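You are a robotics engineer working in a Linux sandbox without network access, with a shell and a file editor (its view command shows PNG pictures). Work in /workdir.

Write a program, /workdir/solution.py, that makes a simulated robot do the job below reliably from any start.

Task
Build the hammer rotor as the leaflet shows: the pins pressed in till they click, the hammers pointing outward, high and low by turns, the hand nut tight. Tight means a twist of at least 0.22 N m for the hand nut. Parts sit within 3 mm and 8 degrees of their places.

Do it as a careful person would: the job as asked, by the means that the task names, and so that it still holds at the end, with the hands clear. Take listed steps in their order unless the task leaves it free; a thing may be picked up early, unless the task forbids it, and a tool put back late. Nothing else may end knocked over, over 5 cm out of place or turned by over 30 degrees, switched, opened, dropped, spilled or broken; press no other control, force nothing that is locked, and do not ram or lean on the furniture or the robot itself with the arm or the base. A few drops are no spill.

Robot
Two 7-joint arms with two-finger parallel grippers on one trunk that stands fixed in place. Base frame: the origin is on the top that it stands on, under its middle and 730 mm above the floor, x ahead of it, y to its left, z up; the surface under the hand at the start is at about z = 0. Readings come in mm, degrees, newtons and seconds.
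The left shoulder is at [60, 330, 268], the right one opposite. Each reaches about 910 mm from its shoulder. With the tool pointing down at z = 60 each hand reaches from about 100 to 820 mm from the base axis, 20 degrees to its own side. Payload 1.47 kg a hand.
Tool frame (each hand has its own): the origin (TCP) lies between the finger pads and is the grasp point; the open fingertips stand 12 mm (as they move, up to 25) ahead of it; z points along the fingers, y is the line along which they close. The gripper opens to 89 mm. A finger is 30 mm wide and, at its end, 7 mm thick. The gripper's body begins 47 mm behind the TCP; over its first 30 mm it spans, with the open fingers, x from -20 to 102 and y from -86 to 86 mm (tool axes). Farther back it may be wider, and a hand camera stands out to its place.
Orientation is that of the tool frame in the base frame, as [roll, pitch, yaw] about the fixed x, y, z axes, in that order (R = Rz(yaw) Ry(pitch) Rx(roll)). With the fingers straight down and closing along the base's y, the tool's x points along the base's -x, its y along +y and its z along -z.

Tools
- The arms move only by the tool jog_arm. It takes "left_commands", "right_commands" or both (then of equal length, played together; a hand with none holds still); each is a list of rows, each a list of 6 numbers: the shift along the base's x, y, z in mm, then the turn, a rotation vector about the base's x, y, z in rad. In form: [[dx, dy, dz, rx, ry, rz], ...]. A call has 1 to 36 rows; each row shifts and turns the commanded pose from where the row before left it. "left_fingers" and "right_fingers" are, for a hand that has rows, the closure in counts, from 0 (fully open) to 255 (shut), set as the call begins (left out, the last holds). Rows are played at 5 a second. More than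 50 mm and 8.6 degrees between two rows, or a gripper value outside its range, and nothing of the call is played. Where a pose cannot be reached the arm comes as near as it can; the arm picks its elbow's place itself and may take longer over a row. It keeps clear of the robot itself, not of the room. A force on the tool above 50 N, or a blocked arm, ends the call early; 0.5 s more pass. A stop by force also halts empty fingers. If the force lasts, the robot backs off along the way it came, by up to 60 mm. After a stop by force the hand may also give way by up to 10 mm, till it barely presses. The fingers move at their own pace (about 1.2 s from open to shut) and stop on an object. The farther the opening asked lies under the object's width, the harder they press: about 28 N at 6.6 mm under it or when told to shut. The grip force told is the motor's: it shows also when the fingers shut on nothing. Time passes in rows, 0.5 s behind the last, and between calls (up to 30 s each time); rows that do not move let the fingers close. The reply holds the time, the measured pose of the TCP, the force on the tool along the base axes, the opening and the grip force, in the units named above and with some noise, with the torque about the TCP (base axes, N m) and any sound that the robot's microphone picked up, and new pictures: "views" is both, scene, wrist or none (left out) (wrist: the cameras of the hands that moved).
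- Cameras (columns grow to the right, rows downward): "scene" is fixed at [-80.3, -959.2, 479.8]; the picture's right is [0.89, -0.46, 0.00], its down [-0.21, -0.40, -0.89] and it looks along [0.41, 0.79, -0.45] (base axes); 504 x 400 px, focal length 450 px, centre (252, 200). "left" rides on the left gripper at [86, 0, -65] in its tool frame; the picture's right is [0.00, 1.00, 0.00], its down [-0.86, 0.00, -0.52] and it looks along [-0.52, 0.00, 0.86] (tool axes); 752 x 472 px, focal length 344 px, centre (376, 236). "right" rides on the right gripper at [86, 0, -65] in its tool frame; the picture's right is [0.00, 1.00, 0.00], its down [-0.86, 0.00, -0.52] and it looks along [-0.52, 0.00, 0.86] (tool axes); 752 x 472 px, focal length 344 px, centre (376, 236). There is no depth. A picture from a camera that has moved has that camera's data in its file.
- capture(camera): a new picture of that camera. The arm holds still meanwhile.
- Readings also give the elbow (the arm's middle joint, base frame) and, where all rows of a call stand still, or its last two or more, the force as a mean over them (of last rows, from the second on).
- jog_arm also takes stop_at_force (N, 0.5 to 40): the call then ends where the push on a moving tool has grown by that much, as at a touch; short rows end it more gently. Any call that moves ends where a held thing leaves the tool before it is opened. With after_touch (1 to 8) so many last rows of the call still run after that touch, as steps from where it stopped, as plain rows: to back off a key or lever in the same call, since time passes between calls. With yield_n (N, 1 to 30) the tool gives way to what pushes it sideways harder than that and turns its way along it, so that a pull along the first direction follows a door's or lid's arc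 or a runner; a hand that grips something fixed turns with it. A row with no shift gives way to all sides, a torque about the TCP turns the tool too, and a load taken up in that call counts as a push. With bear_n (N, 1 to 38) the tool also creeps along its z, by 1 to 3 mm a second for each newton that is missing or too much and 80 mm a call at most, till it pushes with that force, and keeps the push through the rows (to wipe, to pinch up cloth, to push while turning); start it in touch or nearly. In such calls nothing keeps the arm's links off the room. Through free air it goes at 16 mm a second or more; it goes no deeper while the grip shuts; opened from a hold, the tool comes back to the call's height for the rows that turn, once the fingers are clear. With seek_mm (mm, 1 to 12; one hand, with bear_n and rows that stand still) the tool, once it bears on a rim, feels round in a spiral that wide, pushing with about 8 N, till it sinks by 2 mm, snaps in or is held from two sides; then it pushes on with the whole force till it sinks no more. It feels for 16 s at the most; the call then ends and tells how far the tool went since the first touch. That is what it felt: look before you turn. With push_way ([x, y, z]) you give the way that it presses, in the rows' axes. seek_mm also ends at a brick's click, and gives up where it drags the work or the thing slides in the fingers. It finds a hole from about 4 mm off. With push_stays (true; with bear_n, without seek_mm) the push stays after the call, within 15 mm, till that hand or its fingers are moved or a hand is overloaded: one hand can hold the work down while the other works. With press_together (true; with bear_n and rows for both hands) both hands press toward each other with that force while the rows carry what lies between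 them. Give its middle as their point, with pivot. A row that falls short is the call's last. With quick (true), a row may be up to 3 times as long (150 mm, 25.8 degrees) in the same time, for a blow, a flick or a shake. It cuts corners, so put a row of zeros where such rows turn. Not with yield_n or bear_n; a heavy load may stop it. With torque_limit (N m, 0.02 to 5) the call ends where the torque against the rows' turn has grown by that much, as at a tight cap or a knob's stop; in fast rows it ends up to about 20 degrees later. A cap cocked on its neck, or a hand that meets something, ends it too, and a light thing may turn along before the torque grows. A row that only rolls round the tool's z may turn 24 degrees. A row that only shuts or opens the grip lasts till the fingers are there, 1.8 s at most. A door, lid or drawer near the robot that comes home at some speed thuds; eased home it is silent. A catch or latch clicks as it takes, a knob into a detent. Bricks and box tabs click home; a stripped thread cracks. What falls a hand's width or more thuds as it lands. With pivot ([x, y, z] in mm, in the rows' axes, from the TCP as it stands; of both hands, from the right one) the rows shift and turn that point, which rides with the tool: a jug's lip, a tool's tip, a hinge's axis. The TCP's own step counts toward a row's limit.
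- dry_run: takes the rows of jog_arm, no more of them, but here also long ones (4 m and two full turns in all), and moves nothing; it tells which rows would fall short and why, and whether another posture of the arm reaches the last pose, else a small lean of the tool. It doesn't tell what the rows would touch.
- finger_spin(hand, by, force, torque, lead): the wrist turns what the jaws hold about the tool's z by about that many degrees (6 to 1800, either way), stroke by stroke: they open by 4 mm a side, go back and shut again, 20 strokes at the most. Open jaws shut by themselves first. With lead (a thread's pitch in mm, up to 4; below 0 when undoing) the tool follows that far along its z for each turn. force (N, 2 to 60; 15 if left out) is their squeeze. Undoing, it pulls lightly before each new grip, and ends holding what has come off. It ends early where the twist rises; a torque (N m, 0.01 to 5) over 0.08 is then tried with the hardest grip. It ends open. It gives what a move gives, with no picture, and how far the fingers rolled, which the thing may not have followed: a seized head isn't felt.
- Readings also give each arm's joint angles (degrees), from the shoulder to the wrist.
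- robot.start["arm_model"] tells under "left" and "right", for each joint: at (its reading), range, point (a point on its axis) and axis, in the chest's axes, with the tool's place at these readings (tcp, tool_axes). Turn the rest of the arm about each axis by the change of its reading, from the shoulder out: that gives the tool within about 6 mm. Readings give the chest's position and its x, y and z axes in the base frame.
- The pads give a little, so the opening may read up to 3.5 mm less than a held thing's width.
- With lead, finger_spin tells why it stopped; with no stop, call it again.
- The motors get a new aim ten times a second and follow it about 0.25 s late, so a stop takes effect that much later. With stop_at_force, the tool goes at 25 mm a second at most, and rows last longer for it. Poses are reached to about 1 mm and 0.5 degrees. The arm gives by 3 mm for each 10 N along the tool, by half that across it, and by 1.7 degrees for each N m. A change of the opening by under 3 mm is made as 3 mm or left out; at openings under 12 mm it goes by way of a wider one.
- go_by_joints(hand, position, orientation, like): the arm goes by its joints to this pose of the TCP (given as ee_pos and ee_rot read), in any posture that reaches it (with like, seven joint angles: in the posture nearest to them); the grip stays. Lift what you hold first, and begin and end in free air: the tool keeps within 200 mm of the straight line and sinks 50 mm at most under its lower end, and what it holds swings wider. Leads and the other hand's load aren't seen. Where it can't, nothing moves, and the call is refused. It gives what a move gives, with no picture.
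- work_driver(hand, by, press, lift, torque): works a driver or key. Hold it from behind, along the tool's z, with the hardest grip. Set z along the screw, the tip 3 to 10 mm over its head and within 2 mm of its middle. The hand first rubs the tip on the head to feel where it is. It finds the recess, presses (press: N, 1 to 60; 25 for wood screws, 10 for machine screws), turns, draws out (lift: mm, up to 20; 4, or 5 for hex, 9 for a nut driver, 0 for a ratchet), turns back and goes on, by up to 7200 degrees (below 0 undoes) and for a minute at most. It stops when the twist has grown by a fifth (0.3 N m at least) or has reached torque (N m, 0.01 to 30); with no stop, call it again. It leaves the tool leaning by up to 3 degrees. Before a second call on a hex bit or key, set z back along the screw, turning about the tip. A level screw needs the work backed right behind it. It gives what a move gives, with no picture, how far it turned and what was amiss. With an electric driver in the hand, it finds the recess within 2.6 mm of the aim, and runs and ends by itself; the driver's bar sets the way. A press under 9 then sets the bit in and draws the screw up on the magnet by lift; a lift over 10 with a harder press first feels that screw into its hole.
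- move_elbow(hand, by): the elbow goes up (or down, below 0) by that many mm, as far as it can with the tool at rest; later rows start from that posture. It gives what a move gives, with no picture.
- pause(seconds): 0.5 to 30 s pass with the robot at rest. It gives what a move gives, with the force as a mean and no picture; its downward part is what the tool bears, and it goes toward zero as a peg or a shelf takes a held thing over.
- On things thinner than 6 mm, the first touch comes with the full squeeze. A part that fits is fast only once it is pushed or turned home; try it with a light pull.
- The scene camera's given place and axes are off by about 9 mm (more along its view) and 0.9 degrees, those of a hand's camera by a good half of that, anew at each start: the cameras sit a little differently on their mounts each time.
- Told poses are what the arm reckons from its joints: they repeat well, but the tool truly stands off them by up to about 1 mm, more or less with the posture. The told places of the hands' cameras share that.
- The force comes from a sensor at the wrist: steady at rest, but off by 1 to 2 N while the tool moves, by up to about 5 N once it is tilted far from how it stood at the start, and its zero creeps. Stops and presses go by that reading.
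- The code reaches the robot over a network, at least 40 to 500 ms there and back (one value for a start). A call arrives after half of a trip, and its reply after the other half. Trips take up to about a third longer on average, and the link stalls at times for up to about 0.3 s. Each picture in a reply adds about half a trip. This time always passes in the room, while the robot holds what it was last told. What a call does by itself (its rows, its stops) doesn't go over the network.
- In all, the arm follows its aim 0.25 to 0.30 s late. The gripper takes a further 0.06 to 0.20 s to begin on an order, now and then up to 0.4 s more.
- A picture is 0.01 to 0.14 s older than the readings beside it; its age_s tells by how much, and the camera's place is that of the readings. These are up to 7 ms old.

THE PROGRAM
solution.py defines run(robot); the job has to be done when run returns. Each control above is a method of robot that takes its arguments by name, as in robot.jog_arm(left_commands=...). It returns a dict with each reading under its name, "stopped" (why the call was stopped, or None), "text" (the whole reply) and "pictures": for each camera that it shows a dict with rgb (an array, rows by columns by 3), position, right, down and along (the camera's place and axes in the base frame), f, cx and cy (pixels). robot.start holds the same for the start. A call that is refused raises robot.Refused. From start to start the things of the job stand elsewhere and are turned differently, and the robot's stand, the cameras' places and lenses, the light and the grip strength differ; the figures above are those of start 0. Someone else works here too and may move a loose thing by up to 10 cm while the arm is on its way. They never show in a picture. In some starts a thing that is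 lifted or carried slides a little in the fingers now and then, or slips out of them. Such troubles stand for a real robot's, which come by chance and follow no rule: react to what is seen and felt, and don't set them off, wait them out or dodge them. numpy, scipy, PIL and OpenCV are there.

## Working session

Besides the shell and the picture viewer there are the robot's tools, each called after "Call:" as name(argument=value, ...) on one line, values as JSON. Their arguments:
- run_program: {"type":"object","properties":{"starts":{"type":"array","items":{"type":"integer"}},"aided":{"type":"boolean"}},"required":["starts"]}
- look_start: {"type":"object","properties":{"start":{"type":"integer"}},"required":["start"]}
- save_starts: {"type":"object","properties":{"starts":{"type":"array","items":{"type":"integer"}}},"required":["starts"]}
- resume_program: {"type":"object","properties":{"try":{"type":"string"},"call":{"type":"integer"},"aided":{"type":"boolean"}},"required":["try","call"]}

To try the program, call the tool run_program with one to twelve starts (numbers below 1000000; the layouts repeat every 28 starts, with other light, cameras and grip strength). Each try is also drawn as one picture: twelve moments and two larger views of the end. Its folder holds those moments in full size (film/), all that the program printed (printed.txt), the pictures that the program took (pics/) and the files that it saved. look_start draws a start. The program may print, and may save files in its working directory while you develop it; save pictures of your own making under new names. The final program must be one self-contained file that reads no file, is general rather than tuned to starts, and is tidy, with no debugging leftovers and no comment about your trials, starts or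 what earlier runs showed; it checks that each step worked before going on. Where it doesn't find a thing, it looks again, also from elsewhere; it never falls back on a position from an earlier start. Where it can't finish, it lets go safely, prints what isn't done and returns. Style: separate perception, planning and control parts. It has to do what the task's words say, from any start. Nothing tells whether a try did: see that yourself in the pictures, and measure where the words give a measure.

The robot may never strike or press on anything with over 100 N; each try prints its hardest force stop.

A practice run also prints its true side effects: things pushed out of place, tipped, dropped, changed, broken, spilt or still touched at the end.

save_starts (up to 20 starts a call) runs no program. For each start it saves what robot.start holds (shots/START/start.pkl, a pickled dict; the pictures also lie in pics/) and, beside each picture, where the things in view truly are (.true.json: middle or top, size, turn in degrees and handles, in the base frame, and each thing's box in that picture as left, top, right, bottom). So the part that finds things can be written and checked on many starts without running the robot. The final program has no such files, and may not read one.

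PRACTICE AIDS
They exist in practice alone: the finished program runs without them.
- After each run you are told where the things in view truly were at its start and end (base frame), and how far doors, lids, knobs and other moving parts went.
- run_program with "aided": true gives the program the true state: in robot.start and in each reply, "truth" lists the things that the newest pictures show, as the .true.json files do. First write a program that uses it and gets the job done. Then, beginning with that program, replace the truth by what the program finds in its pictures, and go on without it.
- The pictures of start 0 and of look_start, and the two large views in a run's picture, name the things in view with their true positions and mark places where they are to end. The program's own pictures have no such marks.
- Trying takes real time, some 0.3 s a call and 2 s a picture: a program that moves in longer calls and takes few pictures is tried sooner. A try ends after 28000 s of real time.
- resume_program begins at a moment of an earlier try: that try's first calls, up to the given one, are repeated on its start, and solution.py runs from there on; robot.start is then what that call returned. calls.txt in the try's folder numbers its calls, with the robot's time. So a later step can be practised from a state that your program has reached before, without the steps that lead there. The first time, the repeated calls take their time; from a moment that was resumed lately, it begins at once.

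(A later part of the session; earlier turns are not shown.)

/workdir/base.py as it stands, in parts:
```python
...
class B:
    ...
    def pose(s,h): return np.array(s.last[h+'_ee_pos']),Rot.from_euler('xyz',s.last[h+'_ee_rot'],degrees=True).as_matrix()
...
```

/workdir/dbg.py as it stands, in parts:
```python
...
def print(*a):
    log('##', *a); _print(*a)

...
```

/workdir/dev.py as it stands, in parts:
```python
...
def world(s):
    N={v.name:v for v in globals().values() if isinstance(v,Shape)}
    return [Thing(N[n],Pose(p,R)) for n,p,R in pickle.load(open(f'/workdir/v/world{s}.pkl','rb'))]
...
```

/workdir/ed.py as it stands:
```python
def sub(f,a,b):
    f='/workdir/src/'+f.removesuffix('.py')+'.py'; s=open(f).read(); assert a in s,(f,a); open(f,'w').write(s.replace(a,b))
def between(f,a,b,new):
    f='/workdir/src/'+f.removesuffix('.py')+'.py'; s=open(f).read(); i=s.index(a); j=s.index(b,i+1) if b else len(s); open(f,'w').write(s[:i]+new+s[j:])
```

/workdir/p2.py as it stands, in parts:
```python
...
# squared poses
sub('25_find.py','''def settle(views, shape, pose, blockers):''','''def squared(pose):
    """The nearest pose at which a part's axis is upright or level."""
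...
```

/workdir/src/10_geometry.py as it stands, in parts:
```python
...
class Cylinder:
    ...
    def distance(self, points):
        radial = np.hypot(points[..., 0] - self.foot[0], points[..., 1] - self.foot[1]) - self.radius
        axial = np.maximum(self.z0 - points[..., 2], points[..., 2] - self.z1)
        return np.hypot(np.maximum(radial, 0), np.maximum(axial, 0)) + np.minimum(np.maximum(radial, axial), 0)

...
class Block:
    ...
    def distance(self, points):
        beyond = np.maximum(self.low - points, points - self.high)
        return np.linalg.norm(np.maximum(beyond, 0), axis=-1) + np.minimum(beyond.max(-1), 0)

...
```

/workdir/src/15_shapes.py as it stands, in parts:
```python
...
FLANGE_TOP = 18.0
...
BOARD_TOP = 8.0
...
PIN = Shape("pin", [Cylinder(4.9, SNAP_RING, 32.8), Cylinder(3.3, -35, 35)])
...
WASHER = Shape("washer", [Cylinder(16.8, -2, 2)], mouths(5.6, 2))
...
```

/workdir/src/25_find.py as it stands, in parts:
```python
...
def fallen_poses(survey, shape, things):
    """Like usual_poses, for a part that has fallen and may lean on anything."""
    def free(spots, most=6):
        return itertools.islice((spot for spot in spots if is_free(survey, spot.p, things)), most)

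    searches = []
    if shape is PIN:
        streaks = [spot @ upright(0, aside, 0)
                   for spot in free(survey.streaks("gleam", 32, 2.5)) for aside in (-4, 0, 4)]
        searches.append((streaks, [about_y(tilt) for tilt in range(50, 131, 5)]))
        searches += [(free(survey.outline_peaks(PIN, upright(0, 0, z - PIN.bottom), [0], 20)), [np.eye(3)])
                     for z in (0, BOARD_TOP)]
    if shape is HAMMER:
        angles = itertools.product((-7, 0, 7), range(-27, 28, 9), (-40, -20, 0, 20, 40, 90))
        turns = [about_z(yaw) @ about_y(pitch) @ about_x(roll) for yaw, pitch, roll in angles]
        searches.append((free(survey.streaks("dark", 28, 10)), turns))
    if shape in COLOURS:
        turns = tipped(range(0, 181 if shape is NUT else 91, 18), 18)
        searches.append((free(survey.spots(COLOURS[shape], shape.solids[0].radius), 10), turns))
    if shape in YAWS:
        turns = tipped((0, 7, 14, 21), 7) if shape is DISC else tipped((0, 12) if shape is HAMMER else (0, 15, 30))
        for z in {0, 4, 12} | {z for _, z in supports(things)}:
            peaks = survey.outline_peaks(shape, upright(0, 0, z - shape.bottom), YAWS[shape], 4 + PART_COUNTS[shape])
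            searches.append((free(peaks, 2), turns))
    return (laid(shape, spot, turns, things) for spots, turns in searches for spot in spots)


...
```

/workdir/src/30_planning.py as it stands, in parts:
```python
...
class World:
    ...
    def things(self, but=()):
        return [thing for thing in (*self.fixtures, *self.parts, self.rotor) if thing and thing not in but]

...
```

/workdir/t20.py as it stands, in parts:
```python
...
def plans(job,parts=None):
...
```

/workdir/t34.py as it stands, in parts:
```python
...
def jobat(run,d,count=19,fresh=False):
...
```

```bash
cd /workdir; sed -n 1,400p src/30_planning.py
```

```text
# ======================================================================================
# Planning: what stands where, the order of work, reach, grasps and routes
# ======================================================================================

PIN_FOOT = 6.0
NUT_TRAVEL = 9.0
NUT_PITCH = 1.5
HOVER = 70.0
LIFT = 30.0
PUSH = 50

# What parts lie on, and the fingertips may come close to; widened, since heights are known better than places.
FLOORS = {shape: Shape("floor", [solid.widened(2) for solid in shape.solids])
          for shape in (BOARD, RAILS, PEDESTAL, FLANGE)}


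@dataclass(eq=False)
class Seat:
    """A place on the rotor for one part, in the hub's frame."""
    shape: Shape
    pose: Pose
    label: str


def leaflet_steps():
    """The seats of each step of the leaflet; hammers lie high and low by turns."""
    def on_pin(k, shape, foot, label, outward=0.0):
        x, y, _ = (PIN_CIRCLE + outward) * level(90 * k)
        return Seat(shape, upright(x, y, foot - shape.bottom, 90 * k), f"{label} {k + 1}")

    steps = [[], [], [], []]
    for k in range(4):
        lower, upper = (SHORT, LONG) if k % 2 else (LONG, SHORT)
        shelf = FLANGE_TOP + 2 * lower.top
        steps[0].append(on_pin(k, PIN, PIN_FOOT, "pin"))
        steps[1].append(on_pin(k, lower, FLANGE_TOP, "lower spacer"))
        steps[2].append(on_pin(k, HAMMER, shelf, "hammer", HAMMER_HOLE))
        steps[3].append(on_pin(k, upper, shelf + 2 * HAMMER.top, "upper spacer"))
    foot = BOSS_TOP
    for shape in (DISC, WASHER, NUT):
        steps.append([Seat(shape, upright(0, 0, foot - shape.bottom), shape.name)])
        foot += 2 * shape.top
    return [sorted(step, key=lambda seat: seat.pose.p[2]) for step in steps]


class World:
    """What is known to stand on the table."""

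    def __init__(self, shoulders):
        self.body = [Thing(TRUNK, upright(0, 0, 0))] + [Thing(ARM_FOOT, upright(x, y, 0)) for x, y, _ in shoulders]
        self.fixtures = list(self.body)
        self.parts = []
        self.mounted = {}
        self.rotor = None
        self.table = None
        self.doubts = []
        self.failed_grasps = []

    def things(self, but=()):
        return [thing for thing in (*self.fixtures, *self.parts, self.rotor) if thing and thing not in but]

    def floors(self):
        return [Thing(FLOORS[thing.shape], thing.pose)
                for thing in self.fixtures + [Thing(FLANGE, self.rotor.pose)] if thing.shape in FLOORS]

    def obstacles(self, but=()):
        """Everything but the floors."""
        above_flange = [Thing(SPINDLE, part.pose) if part.shape is HUB else part for part in members([self.rotor])]
        return [thing for thing in self.things([self.rotor, *but]) if thing.shape not in FLOORS] + above_flange

    def loose(self, shape):
        return [part for part in self.parts if part.shape is shape]

    def floor_gap(self, thing):
        return min(thing.surface()[:, 2].min(), gap(thing, self.floors()))

    def missing(self, shape):
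        return PART_COUNTS[shape] - len(self.loose(shape)) - sum(seat.shape is shape for seat in self.mounted)

    def askew(self, limit=5.0):
        """The seats of the hammers that point off outward by more than the limit."""
        return [seat for seat, pose in self.mounted.items()
                if seat.shape is HAMMER and abs(wrap(pose.yaw - seat.pose.yaw)) > limit]

    def has_failed(self, hand, tool):
        """Whether a grasp much like this one was refused or went wrong."""
        return any(other is hand and length(pose.p - tool.p) < 15 and np.sum(pose.R * tool.R) > 1 + 2 * math.cos(0.3)
                   for other, pose in self.failed_grasps)

    def rotor_shape(self, but=None):
        return Group("rotor", [Thing(HUB, upright(0, 0, 0))]
                     + [Thing(seat.shape, pose) for seat, pose in self.mounted.items() if seat is not but])

    def rotor_without(self, seat):
        return Thing(self.rotor_shape(but=seat), self.rotor.pose)

    def mount(self, seat, pose):
        self.mounted[seat] = pose
        self.rotor.shape = self.rotor_shape()


class Kinematics:
    """Model of one arm, for postures with the elbow up."""

    def __init__(self, model, chest):
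        self.zero, self.limits = np.radians(model["at"]), np.array(model["range"], float)
        self.points, self.axes = chest.out(model["point"]), np.array([unit(chest.R @ axis) for axis in model["axis"]])
        self.tool = chest @ Pose(np.array(model["tcp"]), np.array(model["tool_axes"]).T)
        self.shoulder = self.points[0]

    def chain(self, angles):
        """The tool's pose and each joint's place and axis at joint angles in rad."""
        link, points, axes = upright(0, 0, 0), [], []
        for point, axis, angle in zip(self.points, self.axes, angles - self.zero):
            points.append(link.out(point))
            axes.append(link.R @ axis)
            R = turn(axis * angle)
            link = link @ Pose(point - R @ point, R)
        return link @ self.tool, np.array(points), np.array(axes)

    def elbow(self, tool):
        return self.chain(np.radians(self.solve(tool)[0]))[1][3]

    def bearing(self, point):
        return heading(point - self.shoulder)

    def radius(self, point):
        return length((point - self.shoulder)[:2])

    def solve(self, tool):
        """Joint angles for a tool pose, and whether they reach it."""
        side, bearing = np.sign(self.axes[0, 2]), self.bearing(tool.out([0, 0, -240]))
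        angles = np.radians([side * bearing, -5, 0, 120, 0, 65, side * wrap(bearing - tool.yaw)])
        for _ in range(25):
            pose, points, axes = self.chain(angles)
            miss = np.concatenate([(tool.p - pose.p) / 300, cv2.Rodrigues(tool.R @ pose.R.T)[0].ravel()])
            if np.abs(miss).max() < 2e-3:
                break
            slopes = np.vstack([np.cross(axes, pose.p - points).T / 300, axes.T]) * [1, 1, 0, 1, 1, 1, 1]
            step = slopes.T @ np.linalg.solve(slopes @ slopes.T + 1e-3 * np.eye(6), miss)
            angles += step * min(1.0, 0.5 / np.abs(step).max())
        angles = np.degrees(angles)
        angles[6] = wrap(angles[6])
        return angles, np.abs(miss).max() < 2e-3

    def posture(self, tool, fixtures=()):
        """Joint angles for a tool pose, or None if they come near a limit or the forearm near a fixture."""
        angles, reached = self.solve(tool)
        margins = np.array([10, 5, 0, 2, 10, 10, 14])
        if (not reached or angles[3] < 33 or abs(angles[4]) > 100 or angles[5] < 12
                or np.any(angles < self.limits[:, 0] + margins) or np.any(angles > self.limits[:, 1] - margins)):
            return None
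        points = self.chain(np.radians(angles))[1]
        links = np.vstack([np.linspace(points[3], points[4], 8), tool.out([[0, 0, -250], [0, 0, -200]])])
        clear = [links[:, 2].min()] + [thing.distance(links).min() for thing in fixtures if thing.shape is LEAFLET]
        return angles if min(clear) > 85 else None

    def roll_between(self, start, goal):
        """Swing of the tool's axis, and the roll about it that keeps the last joint off its ends."""
        lean = swing(start.R[:, 2], goal.R[:, 2])
        roll = heading(((turn(lean) @ start.R).T @ goal.R)[:, 0])
        change = self.solve(goal)[0] - self.solve(start)[0]
        wanted = np.sign(self.axes[6] @ self.tool.R[:, 2]) * (change[6] - change[0])
        return lean, wanted + wrap(roll - wanted)


def line(start, goal, step=40.0):
    """Poses on the straight way from start to goal, one for each row."""
    twist = twist_between(start, goal)
    count = max(1, math.ceil(length(twist[:3]) / step), math.ceil(length(twist[3:]) / 0.1))
    return [start.twisted(twist * k / count) for k in range(1, count + 1)]


def sweep(kinematics, start, goal, round_shoulder):
    """Poses from start to goal, straight or on an arc round the shoulder, rolling the way the wrist allows."""
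    lean, roll = kinematics.roll_between(start, goal)
    ends = np.array([[kinematics.radius(pose.p), kinematics.bearing(pose.p), pose.p[2]] for pose in (start, goal)])
    way = length(goal.p - start.p) + round_shoulder * 0.3 * ends[:, 0].max() * math.radians(np.ptp(ends[:, 1]))
    count = max(1, math.ceil(way / 42), math.ceil(math.hypot(roll, math.degrees(length(lean))) / 8.2))
    poses = []
    for share in np.arange(1, count + 1) / count:
        radius, bearing, z = ends[0] + share * (ends[1] - ends[0])
        place = (np.append((kinematics.shoulder + radius * level(bearing))[:2], z) if round_shoulder
                 else start.p + share * (goal.p - start.p))
        poses.append(Pose(place, turn(lean * share) @ start.R @ about_z(roll * share)))
    return poses


def drawn_back(tool, by=HOVER):
    return tool @ upright(0, 0, -by)


def hand_shape(opening, load=None):
    gripper = gripper_shape(round(opening))
    return Group("hand", [Thing(gripper, upright(0, 0, 0)), load]) if load else gripper


def overhead(hand, tool):
    """The height of the TCP at which the hand and its load pass over every loose thing, wherever it stands."""
    return SHAFT_TOP + 14 - (hand.surface @ tool.R[2]).min()


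def route(world, kinematics, start, goal, hand, back=0.0):
    """A free way for a hand shape: so far back along the tool, up as far as needed, across, and down; or None."""
    things, clear = world.things(), drawn_back(start, back)
    at_start, at_clear, at_goal = (gap(Thing(hand, pose), things, 13) for pose in (start, clear, goal))
    room = min(at_start, max(at_clear, 3), at_goal) - 1
    low = max(overhead(hand, pose) for pose in (start, goal))
    heights = [low] + [z for z in (210, 270, 330, 380) if z > low]
    for height, round_shoulder in itertools.product(heights, (False, True)):
        first, last = (pose.at_height(max(pose.p[2], height)) for pose in (clear, goal))
        across = sweep(kinematics, first, last, round_shoulder)
        poses = (line(start, clear) if back else []) + (line(clear, first) if height > clear.p[2] + 1 else [])
        poses += across + line(last, goal, 25)
        fine = (pose for a, b in zip([start] + poses, poses) for pose in line(a, b, 22))
        if (all(gap(Thing(hand, pose), things, 15) >= room for pose in fine)
                and all(kinematics.posture(pose, world.fixtures) is not None for pose in across[::-2])):
            return poses
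    return None


def routes(world, kinematics, start, goal, hand):
    """Yields a free way that begins upward, and for a leaning tool one that begins by backing out."""
    backs = (0, HOVER) if start.tilt > 8 else (0,)
    return filter(None, (route(world, kinematics, start, goal, hand, back) for back in backs))


def side_up(shape, pose):
    """The same resting pose with the part's z upward, where both its faces are alike."""
    flip = pose.R[2, 2] < 0 and shape not in (PIN, DISC, NUT)
    return Pose(pose.p, pose.R @ about_x(180)) if flip else pose


# Width of each part between the pads, and how far below its top the fingertips reach.
GRIPS = {PIN: (10, 28), LONG: (19.5, 17), SHORT: (19.5, 8), HAMMER: (22, 6.5),
         DISC: (35.5, 12), WASHER: (34, 4), NUT: (40, 11)}
FLOOR_ROOM = 1.2


@dataclass(eq=False)
class Grasp:
    """A tool pose on a part; inhand is the part's pose in the tool frame."""
    tool: Pose
    inhand: Pose
    width: float
    cost: float = 0.0
    opening: float = 0.0

    @property
    def hover(self):
        return drawn_back(self.tool)

    @property
    def in_and_out(self):
        """The way from the hover to the part, and away with it."""
        return [self.tool, self.tool.raised(LIFT), self.hover.raised(LIFT), self.hover.raised(2 * LIFT)]


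def straight_grasps(part):
    """Grasps from the part's upper face, from which it can go straight onto the rotor."""
    shape, pose = part.shape, side_up(part.shape, part.pose)
    if pose.R[2, 2] < math.cos(math.radians(75 if shape is DISC else 50)):
        return
    width, depth = GRIPS[shape]
    if shape is HAMMER:
        choices = [(pose @ upright(0, 0, 0, end), -9, lean, yaw)
                   for end in (0, 180) for lean in (0, 13, 24) for yaw in (0, 180)]
    elif pose.tilt > 12:
        uphill = pose @ upright(0, 0, 0, heading(pose.R[2]))
        choices = [(uphill, shift, 0, yaw) for shift in (0, 4, 7) for yaw in (0, 180)]
    else:
        choices = [(pose @ upright(0, 0, 0, yaw), shift, 0, 0) for yaw in range(0, 360, 15) for shift in (0, -8, 8)]
    for (frame, shift, lean, yaw), lift in itertools.product(choices, (0, 1.3)):
        tips = Pose(np.array([shift, 0, shape.top - depth + lift]), about_y(lean) @ about_z(yaw) @ FINGERS_DOWN)
        tool = drawn_back(frame @ tips, fingertip(width))
        inhand = tool.inverse() @ (frame if shape is HAMMER else pose)
        yield Grasp(tool, inhand, width, 3 * lift + lean / 3 + 0.8 * abs(shift))


def closing_lines(shape, pose):
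    """Yields the level lines along which a part can be pinched: direction, width and points of contact."""
    axis, solid = pose.R[:, 2], shape.solids[0]
    if shape is HAMMER:
        for k in range(3):
            if abs(pose.R[2, k]) < 0.3:
                spans = [[0] if j == k else np.linspace(-1, 1, 7) * min(solid.high[j], 8) for j in range(3)]
                contacts = list(itertools.product(*spans))
                yield from ((side * pose.R[:, k], 2 * solid.high[k], contacts) for side in (1, -1))
        return
    spine = np.linspace(solid.z0, solid.z1, 41)[:, None] * UP
    if pose.tilt < 5:
        yield from ((level(yaw), GRIPS[shape][0], spine) for yaw in range(0, 360, 15))
        return
    yield from ((side * unit(np.cross(axis, UP)), GRIPS[shape][0], spine) for side in (1, -1))
    if pose.tilt > 80:
        yield from ((side * level(heading(axis)), 2 * shape.top, circle(0.7 * solid.radius, 16)[0]) for side in (1, -1))


def leaning_grasps(world, part):
    """Grasps with the tool leaning about the line of closing, as deep as the floor allows."""
    shape, pose = part.shape, side_up(part.shape, part.pose)
    floors = [thing for thing in world.floors() if thing.distance(pose.p) < 70]
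    for closing, width, contacts in closing_lines(shape, pose):
        contacts, tip, slender = pose.out(contacts), fingertip(width), shape is PIN and width < PIN.top
        sideways = unit(np.cross(closing, UP))
        plumb = np.column_stack([-sideways, closing, np.cross(closing, sideways)])
        tips = np.array(list(itertools.product(np.linspace(-PAD_HALF_WIDTH, PAD_HALF_WIDTH, 13),
                                               np.array([-1, 1]) * (width / 2 + 5), [tip, tip - 6])))
        for lean in range(-55, 56, 5):
            R, grasps = plumb @ about_y(lean), []
            for shift in (-20, 0, 20) if slender else range(-12, 13, 3):
                lag = PAD_HALF_WIDTH * np.sign(R[2, 0]) * R[:, 0] * (slender and pose.tilt > 45 and abs(lean) > 15)
                tool = Pose(contacts.mean(0) + shift * sideways + lag - tip * R[:, 2], R)
                sinks = np.arange(8, -12, -0.5) if shape is not DISC else np.array([5.5 - 15.5 * abs(R[2, 0])])
                trials = tool.out(tips) - sinks[:, None, None] * UP
                room = np.min([trials[..., 2]] + [floor.distance(trials) for floor in floors], axis=(0, 2))
                tool = tool.raised(-sinks[np.argmax(room > FLOOR_ROOM)])
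                x, _, z = tool.into(contacts).T
                held = np.clip(np.minimum(PAD_HALF_WIDTH - np.abs(x), tip - z) / 3, 0, 1).mean()
                held *= 11 if slender else 1
                if held > 0.3 and room.max() > FLOOR_ROOM:
                    cost = 25 * (1 - min(held, 0.8)) + (lean / 20) ** 2 + abs(shift) / 50
                    grasps.append(Grasp(tool, tool.inverse() @ pose, width, cost))
            yield from dict.fromkeys(grasps[:1] + sorted(grasps, key=lambda grasp: grasp.cost)[:1] + grasps[-1:])


def fit_fingers(world, part, grasp):
    """The grasp with the opening that leaves most room, and dearer if that is little; None if too little."""
    if world.floor_gap(Thing(hand_shape(grasp.width), grasp.tool)) < FLOOR_ROOM - 0.5:
        return None
    obstacles, options = world.obstacles([part]), []
    for play in (8.0, 4.0):
        hand = hand_shape(min(grasp.width + 2 * play, WIDEST))
        room = min(gap(Thing(hand, drawn_back(grasp.tool, back)), obstacles, 12) for back in (0, 25, HOVER))
        room *= world.floor_gap(Thing(hand, grasp.tool)) > FLOOR_ROOM - 0.5
        options.append((min(room, 1.5 * play), play))
        if room > 6:
            break
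    room, play = max(options)
    if room <= 2:
        return None
    return replace(grasp, cost=grasp.cost + 12 - room, opening=min(grasp.width + 2 * play, WIDEST))


def with_room(world, part, options):
    """Yields the (cost, hand, grasp, ...) options that the fingers fit, cheapest first, without their cost."""
    fitted = []
    for cost, hand, grasp, *rest in sorted(options, key=lambda option: option[0]) + [(math.inf, None, None)]:
        fitted.sort(key=lambda option: option[0])
        while fitted and fitted[0][0] <= cost:
            yield fitted.pop(0)[1:]
        if grasp and not world.has_failed(hand, grasp.tool) and (roomy := fit_fingers(world, part, grasp)):
            fitted.append((cost + roomy.cost - grasp.cost, hand, roomy, *rest))


def entry_height(seat):
    """How far above its seat a part first meets the rotor."""
    tip = {PIN: FLANGE_TOP, DISC: SHAFT_TOP, WASHER: SHAFT_TOP, NUT: SHAFT_TOP}.get(seat.shape, PIN_FOOT + 2 * PIN.top)
    return tip - (seat.pose.p[2] + seat.shape.bottom)


def tool_at_seat(world, seat, spin, inhand):
    return world.rotor.pose @ seat.pose @ upright(0, 0, 0, spin) @ inhand.inverse()


def over_seat(tool, seat):
    """The tool pose from which the seat is looked at, with the part above the top of the rotor."""
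    return tool.raised(SHAFT_TOP + 16 - (seat.pose.p[2] + seat.shape.bottom))


def choose_spin(world, kinematics, seat, inhand, wrist):
    """The turn of a held part about its axis that suits the hand best at the seat; None if none does."""
    hand, options = hand_shape(GRIPS[seat.shape][0] + 10), []
    for spin in range(0, 360, {HAMMER: 360, DISC: 90}.get(seat.shape, 10)):
        tool = tool_at_seat(world, seat, spin, inhand)
        if (angles := kinematics.posture(tool, world.fixtures)) is not None:
            outward = world.rotor.pose.R @ (seat.pose.p * [1, 1, 0]) / PIN_CIRCLE
            cost = abs(angles[6] - wrist) / 100 + max(abs(angles[6]) - 125, 0) / 8 - 2 * outward @ tool.R[:, 0]
            options.append((cost, spin, tool))
    best = (math.inf, None)
    for cost, spin, tool in sorted(options, key=lambda option: option[0]):
        if cost >= best[0]:
            break
        room = gap(Thing(hand, tool.raised(3)), world.things(), 4) * (lowest(hand, tool) > 10)
        cost += 4 - room
        if room > 2 and cost < best[0] and kinematics.posture(over_seat(tool, seat), world.fixtures) is not None:
            best = (cost, spin)
    return best[1]


def reachable(world, kinematics, tool):
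    """Whether the arm can come in to a tool pose and lift off from it."""
    poses = (tool, drawn_back(tool), tool.raised(40))
    return all(kinematics.posture(pose, world.fixtures) is not None for pose in poses)


def plan_fetch(world, hands, part, seat):
    """Yields (hand, grasp), best first, with which the part can be taken straight to its seat."""
    options, grasps = [], straight_grasps(part)
    if part.shape is PIN and part.pose.tilt > 45:
```

```bash
cd /workdir; ./lg 032_start300 | grep -E "^  # parts" | sed -n 1,3p | sed 's/;/\n/g' | grep -E "pin|#" | cut -c1-100; cat t20.py; cat t34.py | head -30
```

```text
  # parts hamme 243,-414,19 q0.72
 pin 450,283,43 q0.55
 pin 449,227,43 q0.54
 pin 449,171,43 q0.53
 pin 265,-443,13 T90 q0.31
  # parts hamme 244,-413,19 q0.69
 pin 450,283,43 q0.53
 pin 449,115,43 q0.52
 pin 260,-386,13 T90 q0.31
  # parts hamme 244,-414,19 q0.70
 pin 449,283,43 q0.53
 pin 448,115,43 q0.53
 pin 217,-335,13 T90 q0.25
from dev import *
import pickle
def plans(job,parts=None):
    w=job.world; out=[]
    for p in parts or w.parts:
        seats=[s for s in job.seats if s.shape is p.shape]; seat=([s for s in seats if s not in w.mounted] or seats)[0]; t=time.time()
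        r=next(plan_fetch(w,job.hands,p,seat),None); k='D'
        if r is None: r=next(plan_restage(w,job.hands,p),None); k='R'
        if r and k=='R': k+='' if releases(p.shape,r[1].inhand,r[1].width)[0].stands else 'lie'
        if not r or k!='D' or p.pose.tilt>45 or time.time()-t>3: out.append('%s %s T%d %s %.0fs'%(p.shape.name[:5],p.pose.p.round().astype(int).tolist(),p.pose.tilt,r and k+r[0].side[0]+'%d'%r[1].tool.tilt,time.time()-t))
    return '; '.join(out)
if __name__=='__main__':
  for run in sys.argv[1:]:
    R=pickle.load(open(f'runs/{run}/rec.pkl','rb'))['rec']
    ns=[r['n'] for r in R if r['tag']=='view']; ds=[r['n'] for r in R if r['tag'] in('dropped','recover')]
    d=ds[0] if ds and '25' not in run else 0
    V=list(loadrun(run,[n for n in ns if n>d][:19 if d else 16]).values())
    job=loadjob(run,d or 86); job.world.parts=[]; job.world.fixtures=job.world.body; job.lookout.read_table(V)
    print(run,job.world.rotor.pose.p,len(job.world.parts),plans(job))
from t20 import *
src=open('dbg.py').read(); exec(src[src.index('def dump'):src.index('class _Bare')])
import dev,os
def jobat(run,d,count=19,fresh=False):
    job=loadjob(run,d); f=f'v/job_{run}_{d}.pkl'
    for h in job.hands: h.load=None
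    if os.path.exists(f) and not fresh:
        st,bare,low=pickle.load(open(f,'rb')); dev.restore(job,st); job.world.table=TableTop(bare,low); return job
    R=pickle.load(open(glob.glob(f'runs/{run}*')[0]+'/rec.pkl','rb'))['rec']
    V=list(loadrun(run,[r['n'] for r in R if r['tag']=='view' and r['n']>d][:count]).values())
    t=time.time(); job.lookout.read_table(V); print('t %.0f'%(time.time()-t))
    T={(t['name'],tuple(t['centre'])):t for v in V for t in v.truth or []}
    for p in job.world.parts:
        c=[t for t in T.values() if t['name'].endswith(p.shape.name)]
        if c:
            t=min(c,key=lambda t:length(np.array(t['centre'])-p.pose.p)); e=np.array(t['centre'])-p.pose.p
            if length(e)>3 or p.pose.tilt>5: print(p.shape.name,p.pose.p,'T%d'%p.pose.tilt,e,t.get('tilt'))
    print('missing',{s.name:job.world.missing(s) for s in PART_COUNTS if job.world.missing(s)})
    pickle.dump((dump(job),job.world.table.bare,job.world.table.low),open(f,'wb')); job.V=V; return job
if __name__=='__main__':
    for a in sys.argv[1:]:
        run,d=a.split(':'); job=jobat(run,int(d),fresh=True); print(run,plans(job,[p for p in job.world.parts if p.pose.tilt>5 or length(p.pose.p-job.world.rotor.pose.p)<150]))
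```

```bash
cd /workdir; cat > t48.py <<'E'
from t34 import *
run,d=sys.argv[1],int(sys.argv[2]); cnt=int(sys.argv[3]) if len(sys.argv)>3 else 22
job=jobat(run,d,cnt,fresh=True)
for p in job.world.parts:
    if p.shape in (PIN,WASHER) or p.pose.tilt>5: print(p.shape.name,p.pose.p,'T%d'%p.pose.tilt, min(float(t.distance(p.pose.p)) for t in job.world.things([p])))
print(plans(job,[p for p in job.world.parts if p.shape in (PIN,WASHER)]))
E
python3 t48.py 032_start300 116
PYTHONPATH=. python3 - <<'E'
from ed import *
sub('25_find.py',"for z in (0, BOARD_TOP)]","for z in (0, BOARD_TOP, FLANGE_TOP)]")
E
python3 t48.py 032_start300 116;python3 t48.py 032_start300 216; python3 t48.py 032_start300 616
```

```text
t 15
missing {}
washer [ 356.8  -445.61   17.17] T0 2.1746475331598454
pin [449.55 283.1   43.  ] T0 19.2
pin [449.33 115.08  43.  ] T0 19.199999999999992
long spacer [544.12  89.92   9.75] T90 23.85253459686749
pin [ 260.03 -385.54   12.9 ] T90 -1.9437200695494141
pin [260, -386, 13] T90 None 1s
t 16
missing {}
pin [321.02 -75.3   53.  ] T0 27.03797818794498
washer [ 356.8  -445.61   17.17] T0 2.1746475331598454
pin [449.55 283.1   43.  ] T0 19.2
pin [449.33 115.08  43.  ] T0 19.199999999999992
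long spacer [544.12  89.92   9.75] T90 23.85253459686749
pin [321, -75, 53] T0 Rl0 8s; pin [450, 283, 43] T0 Rl0 4s; pin [449, 115, 43] T0 Rl0 5s
t 17
missing {}
pin [320.55 -76.28  53.  ] T0 26.95870740452284
washer [ 356.72 -445.75   17.1 ] T0 2.102338217041435
pin [449.12 283.08  43.  ] T0 19.2
pin [448.36 114.79  43.  ] T0 19.199999999999992
long spacer [543.79  90.01   9.6 ] T90 23.79628782606556
pin [321, -76, 53] T0 Rl0 8s; pin [449, 283, 43] T0 Rl0 4s; pin [448, 115, 43] T0 Rl0 5s
t 15
missing {}
washer [ 356.72 -445.69   16.96] T0 1.9570408241560528
pin [319.83 -78.04  53.  ] T0 26.934418783764954
pin [449.13 282.64  43.  ] T0 19.2
pin [448.06 114.59  43.  ] T0 19.199999999999836
long spacer [544.08  90.08   9.7 ] T90 23.4483298336543
pin [320, -78, 53] T0 Rl0 8s; pin [449, 283, 43] T0 Rl0 4s; pin [448, 115, 43] T0 Rl0 5s
```

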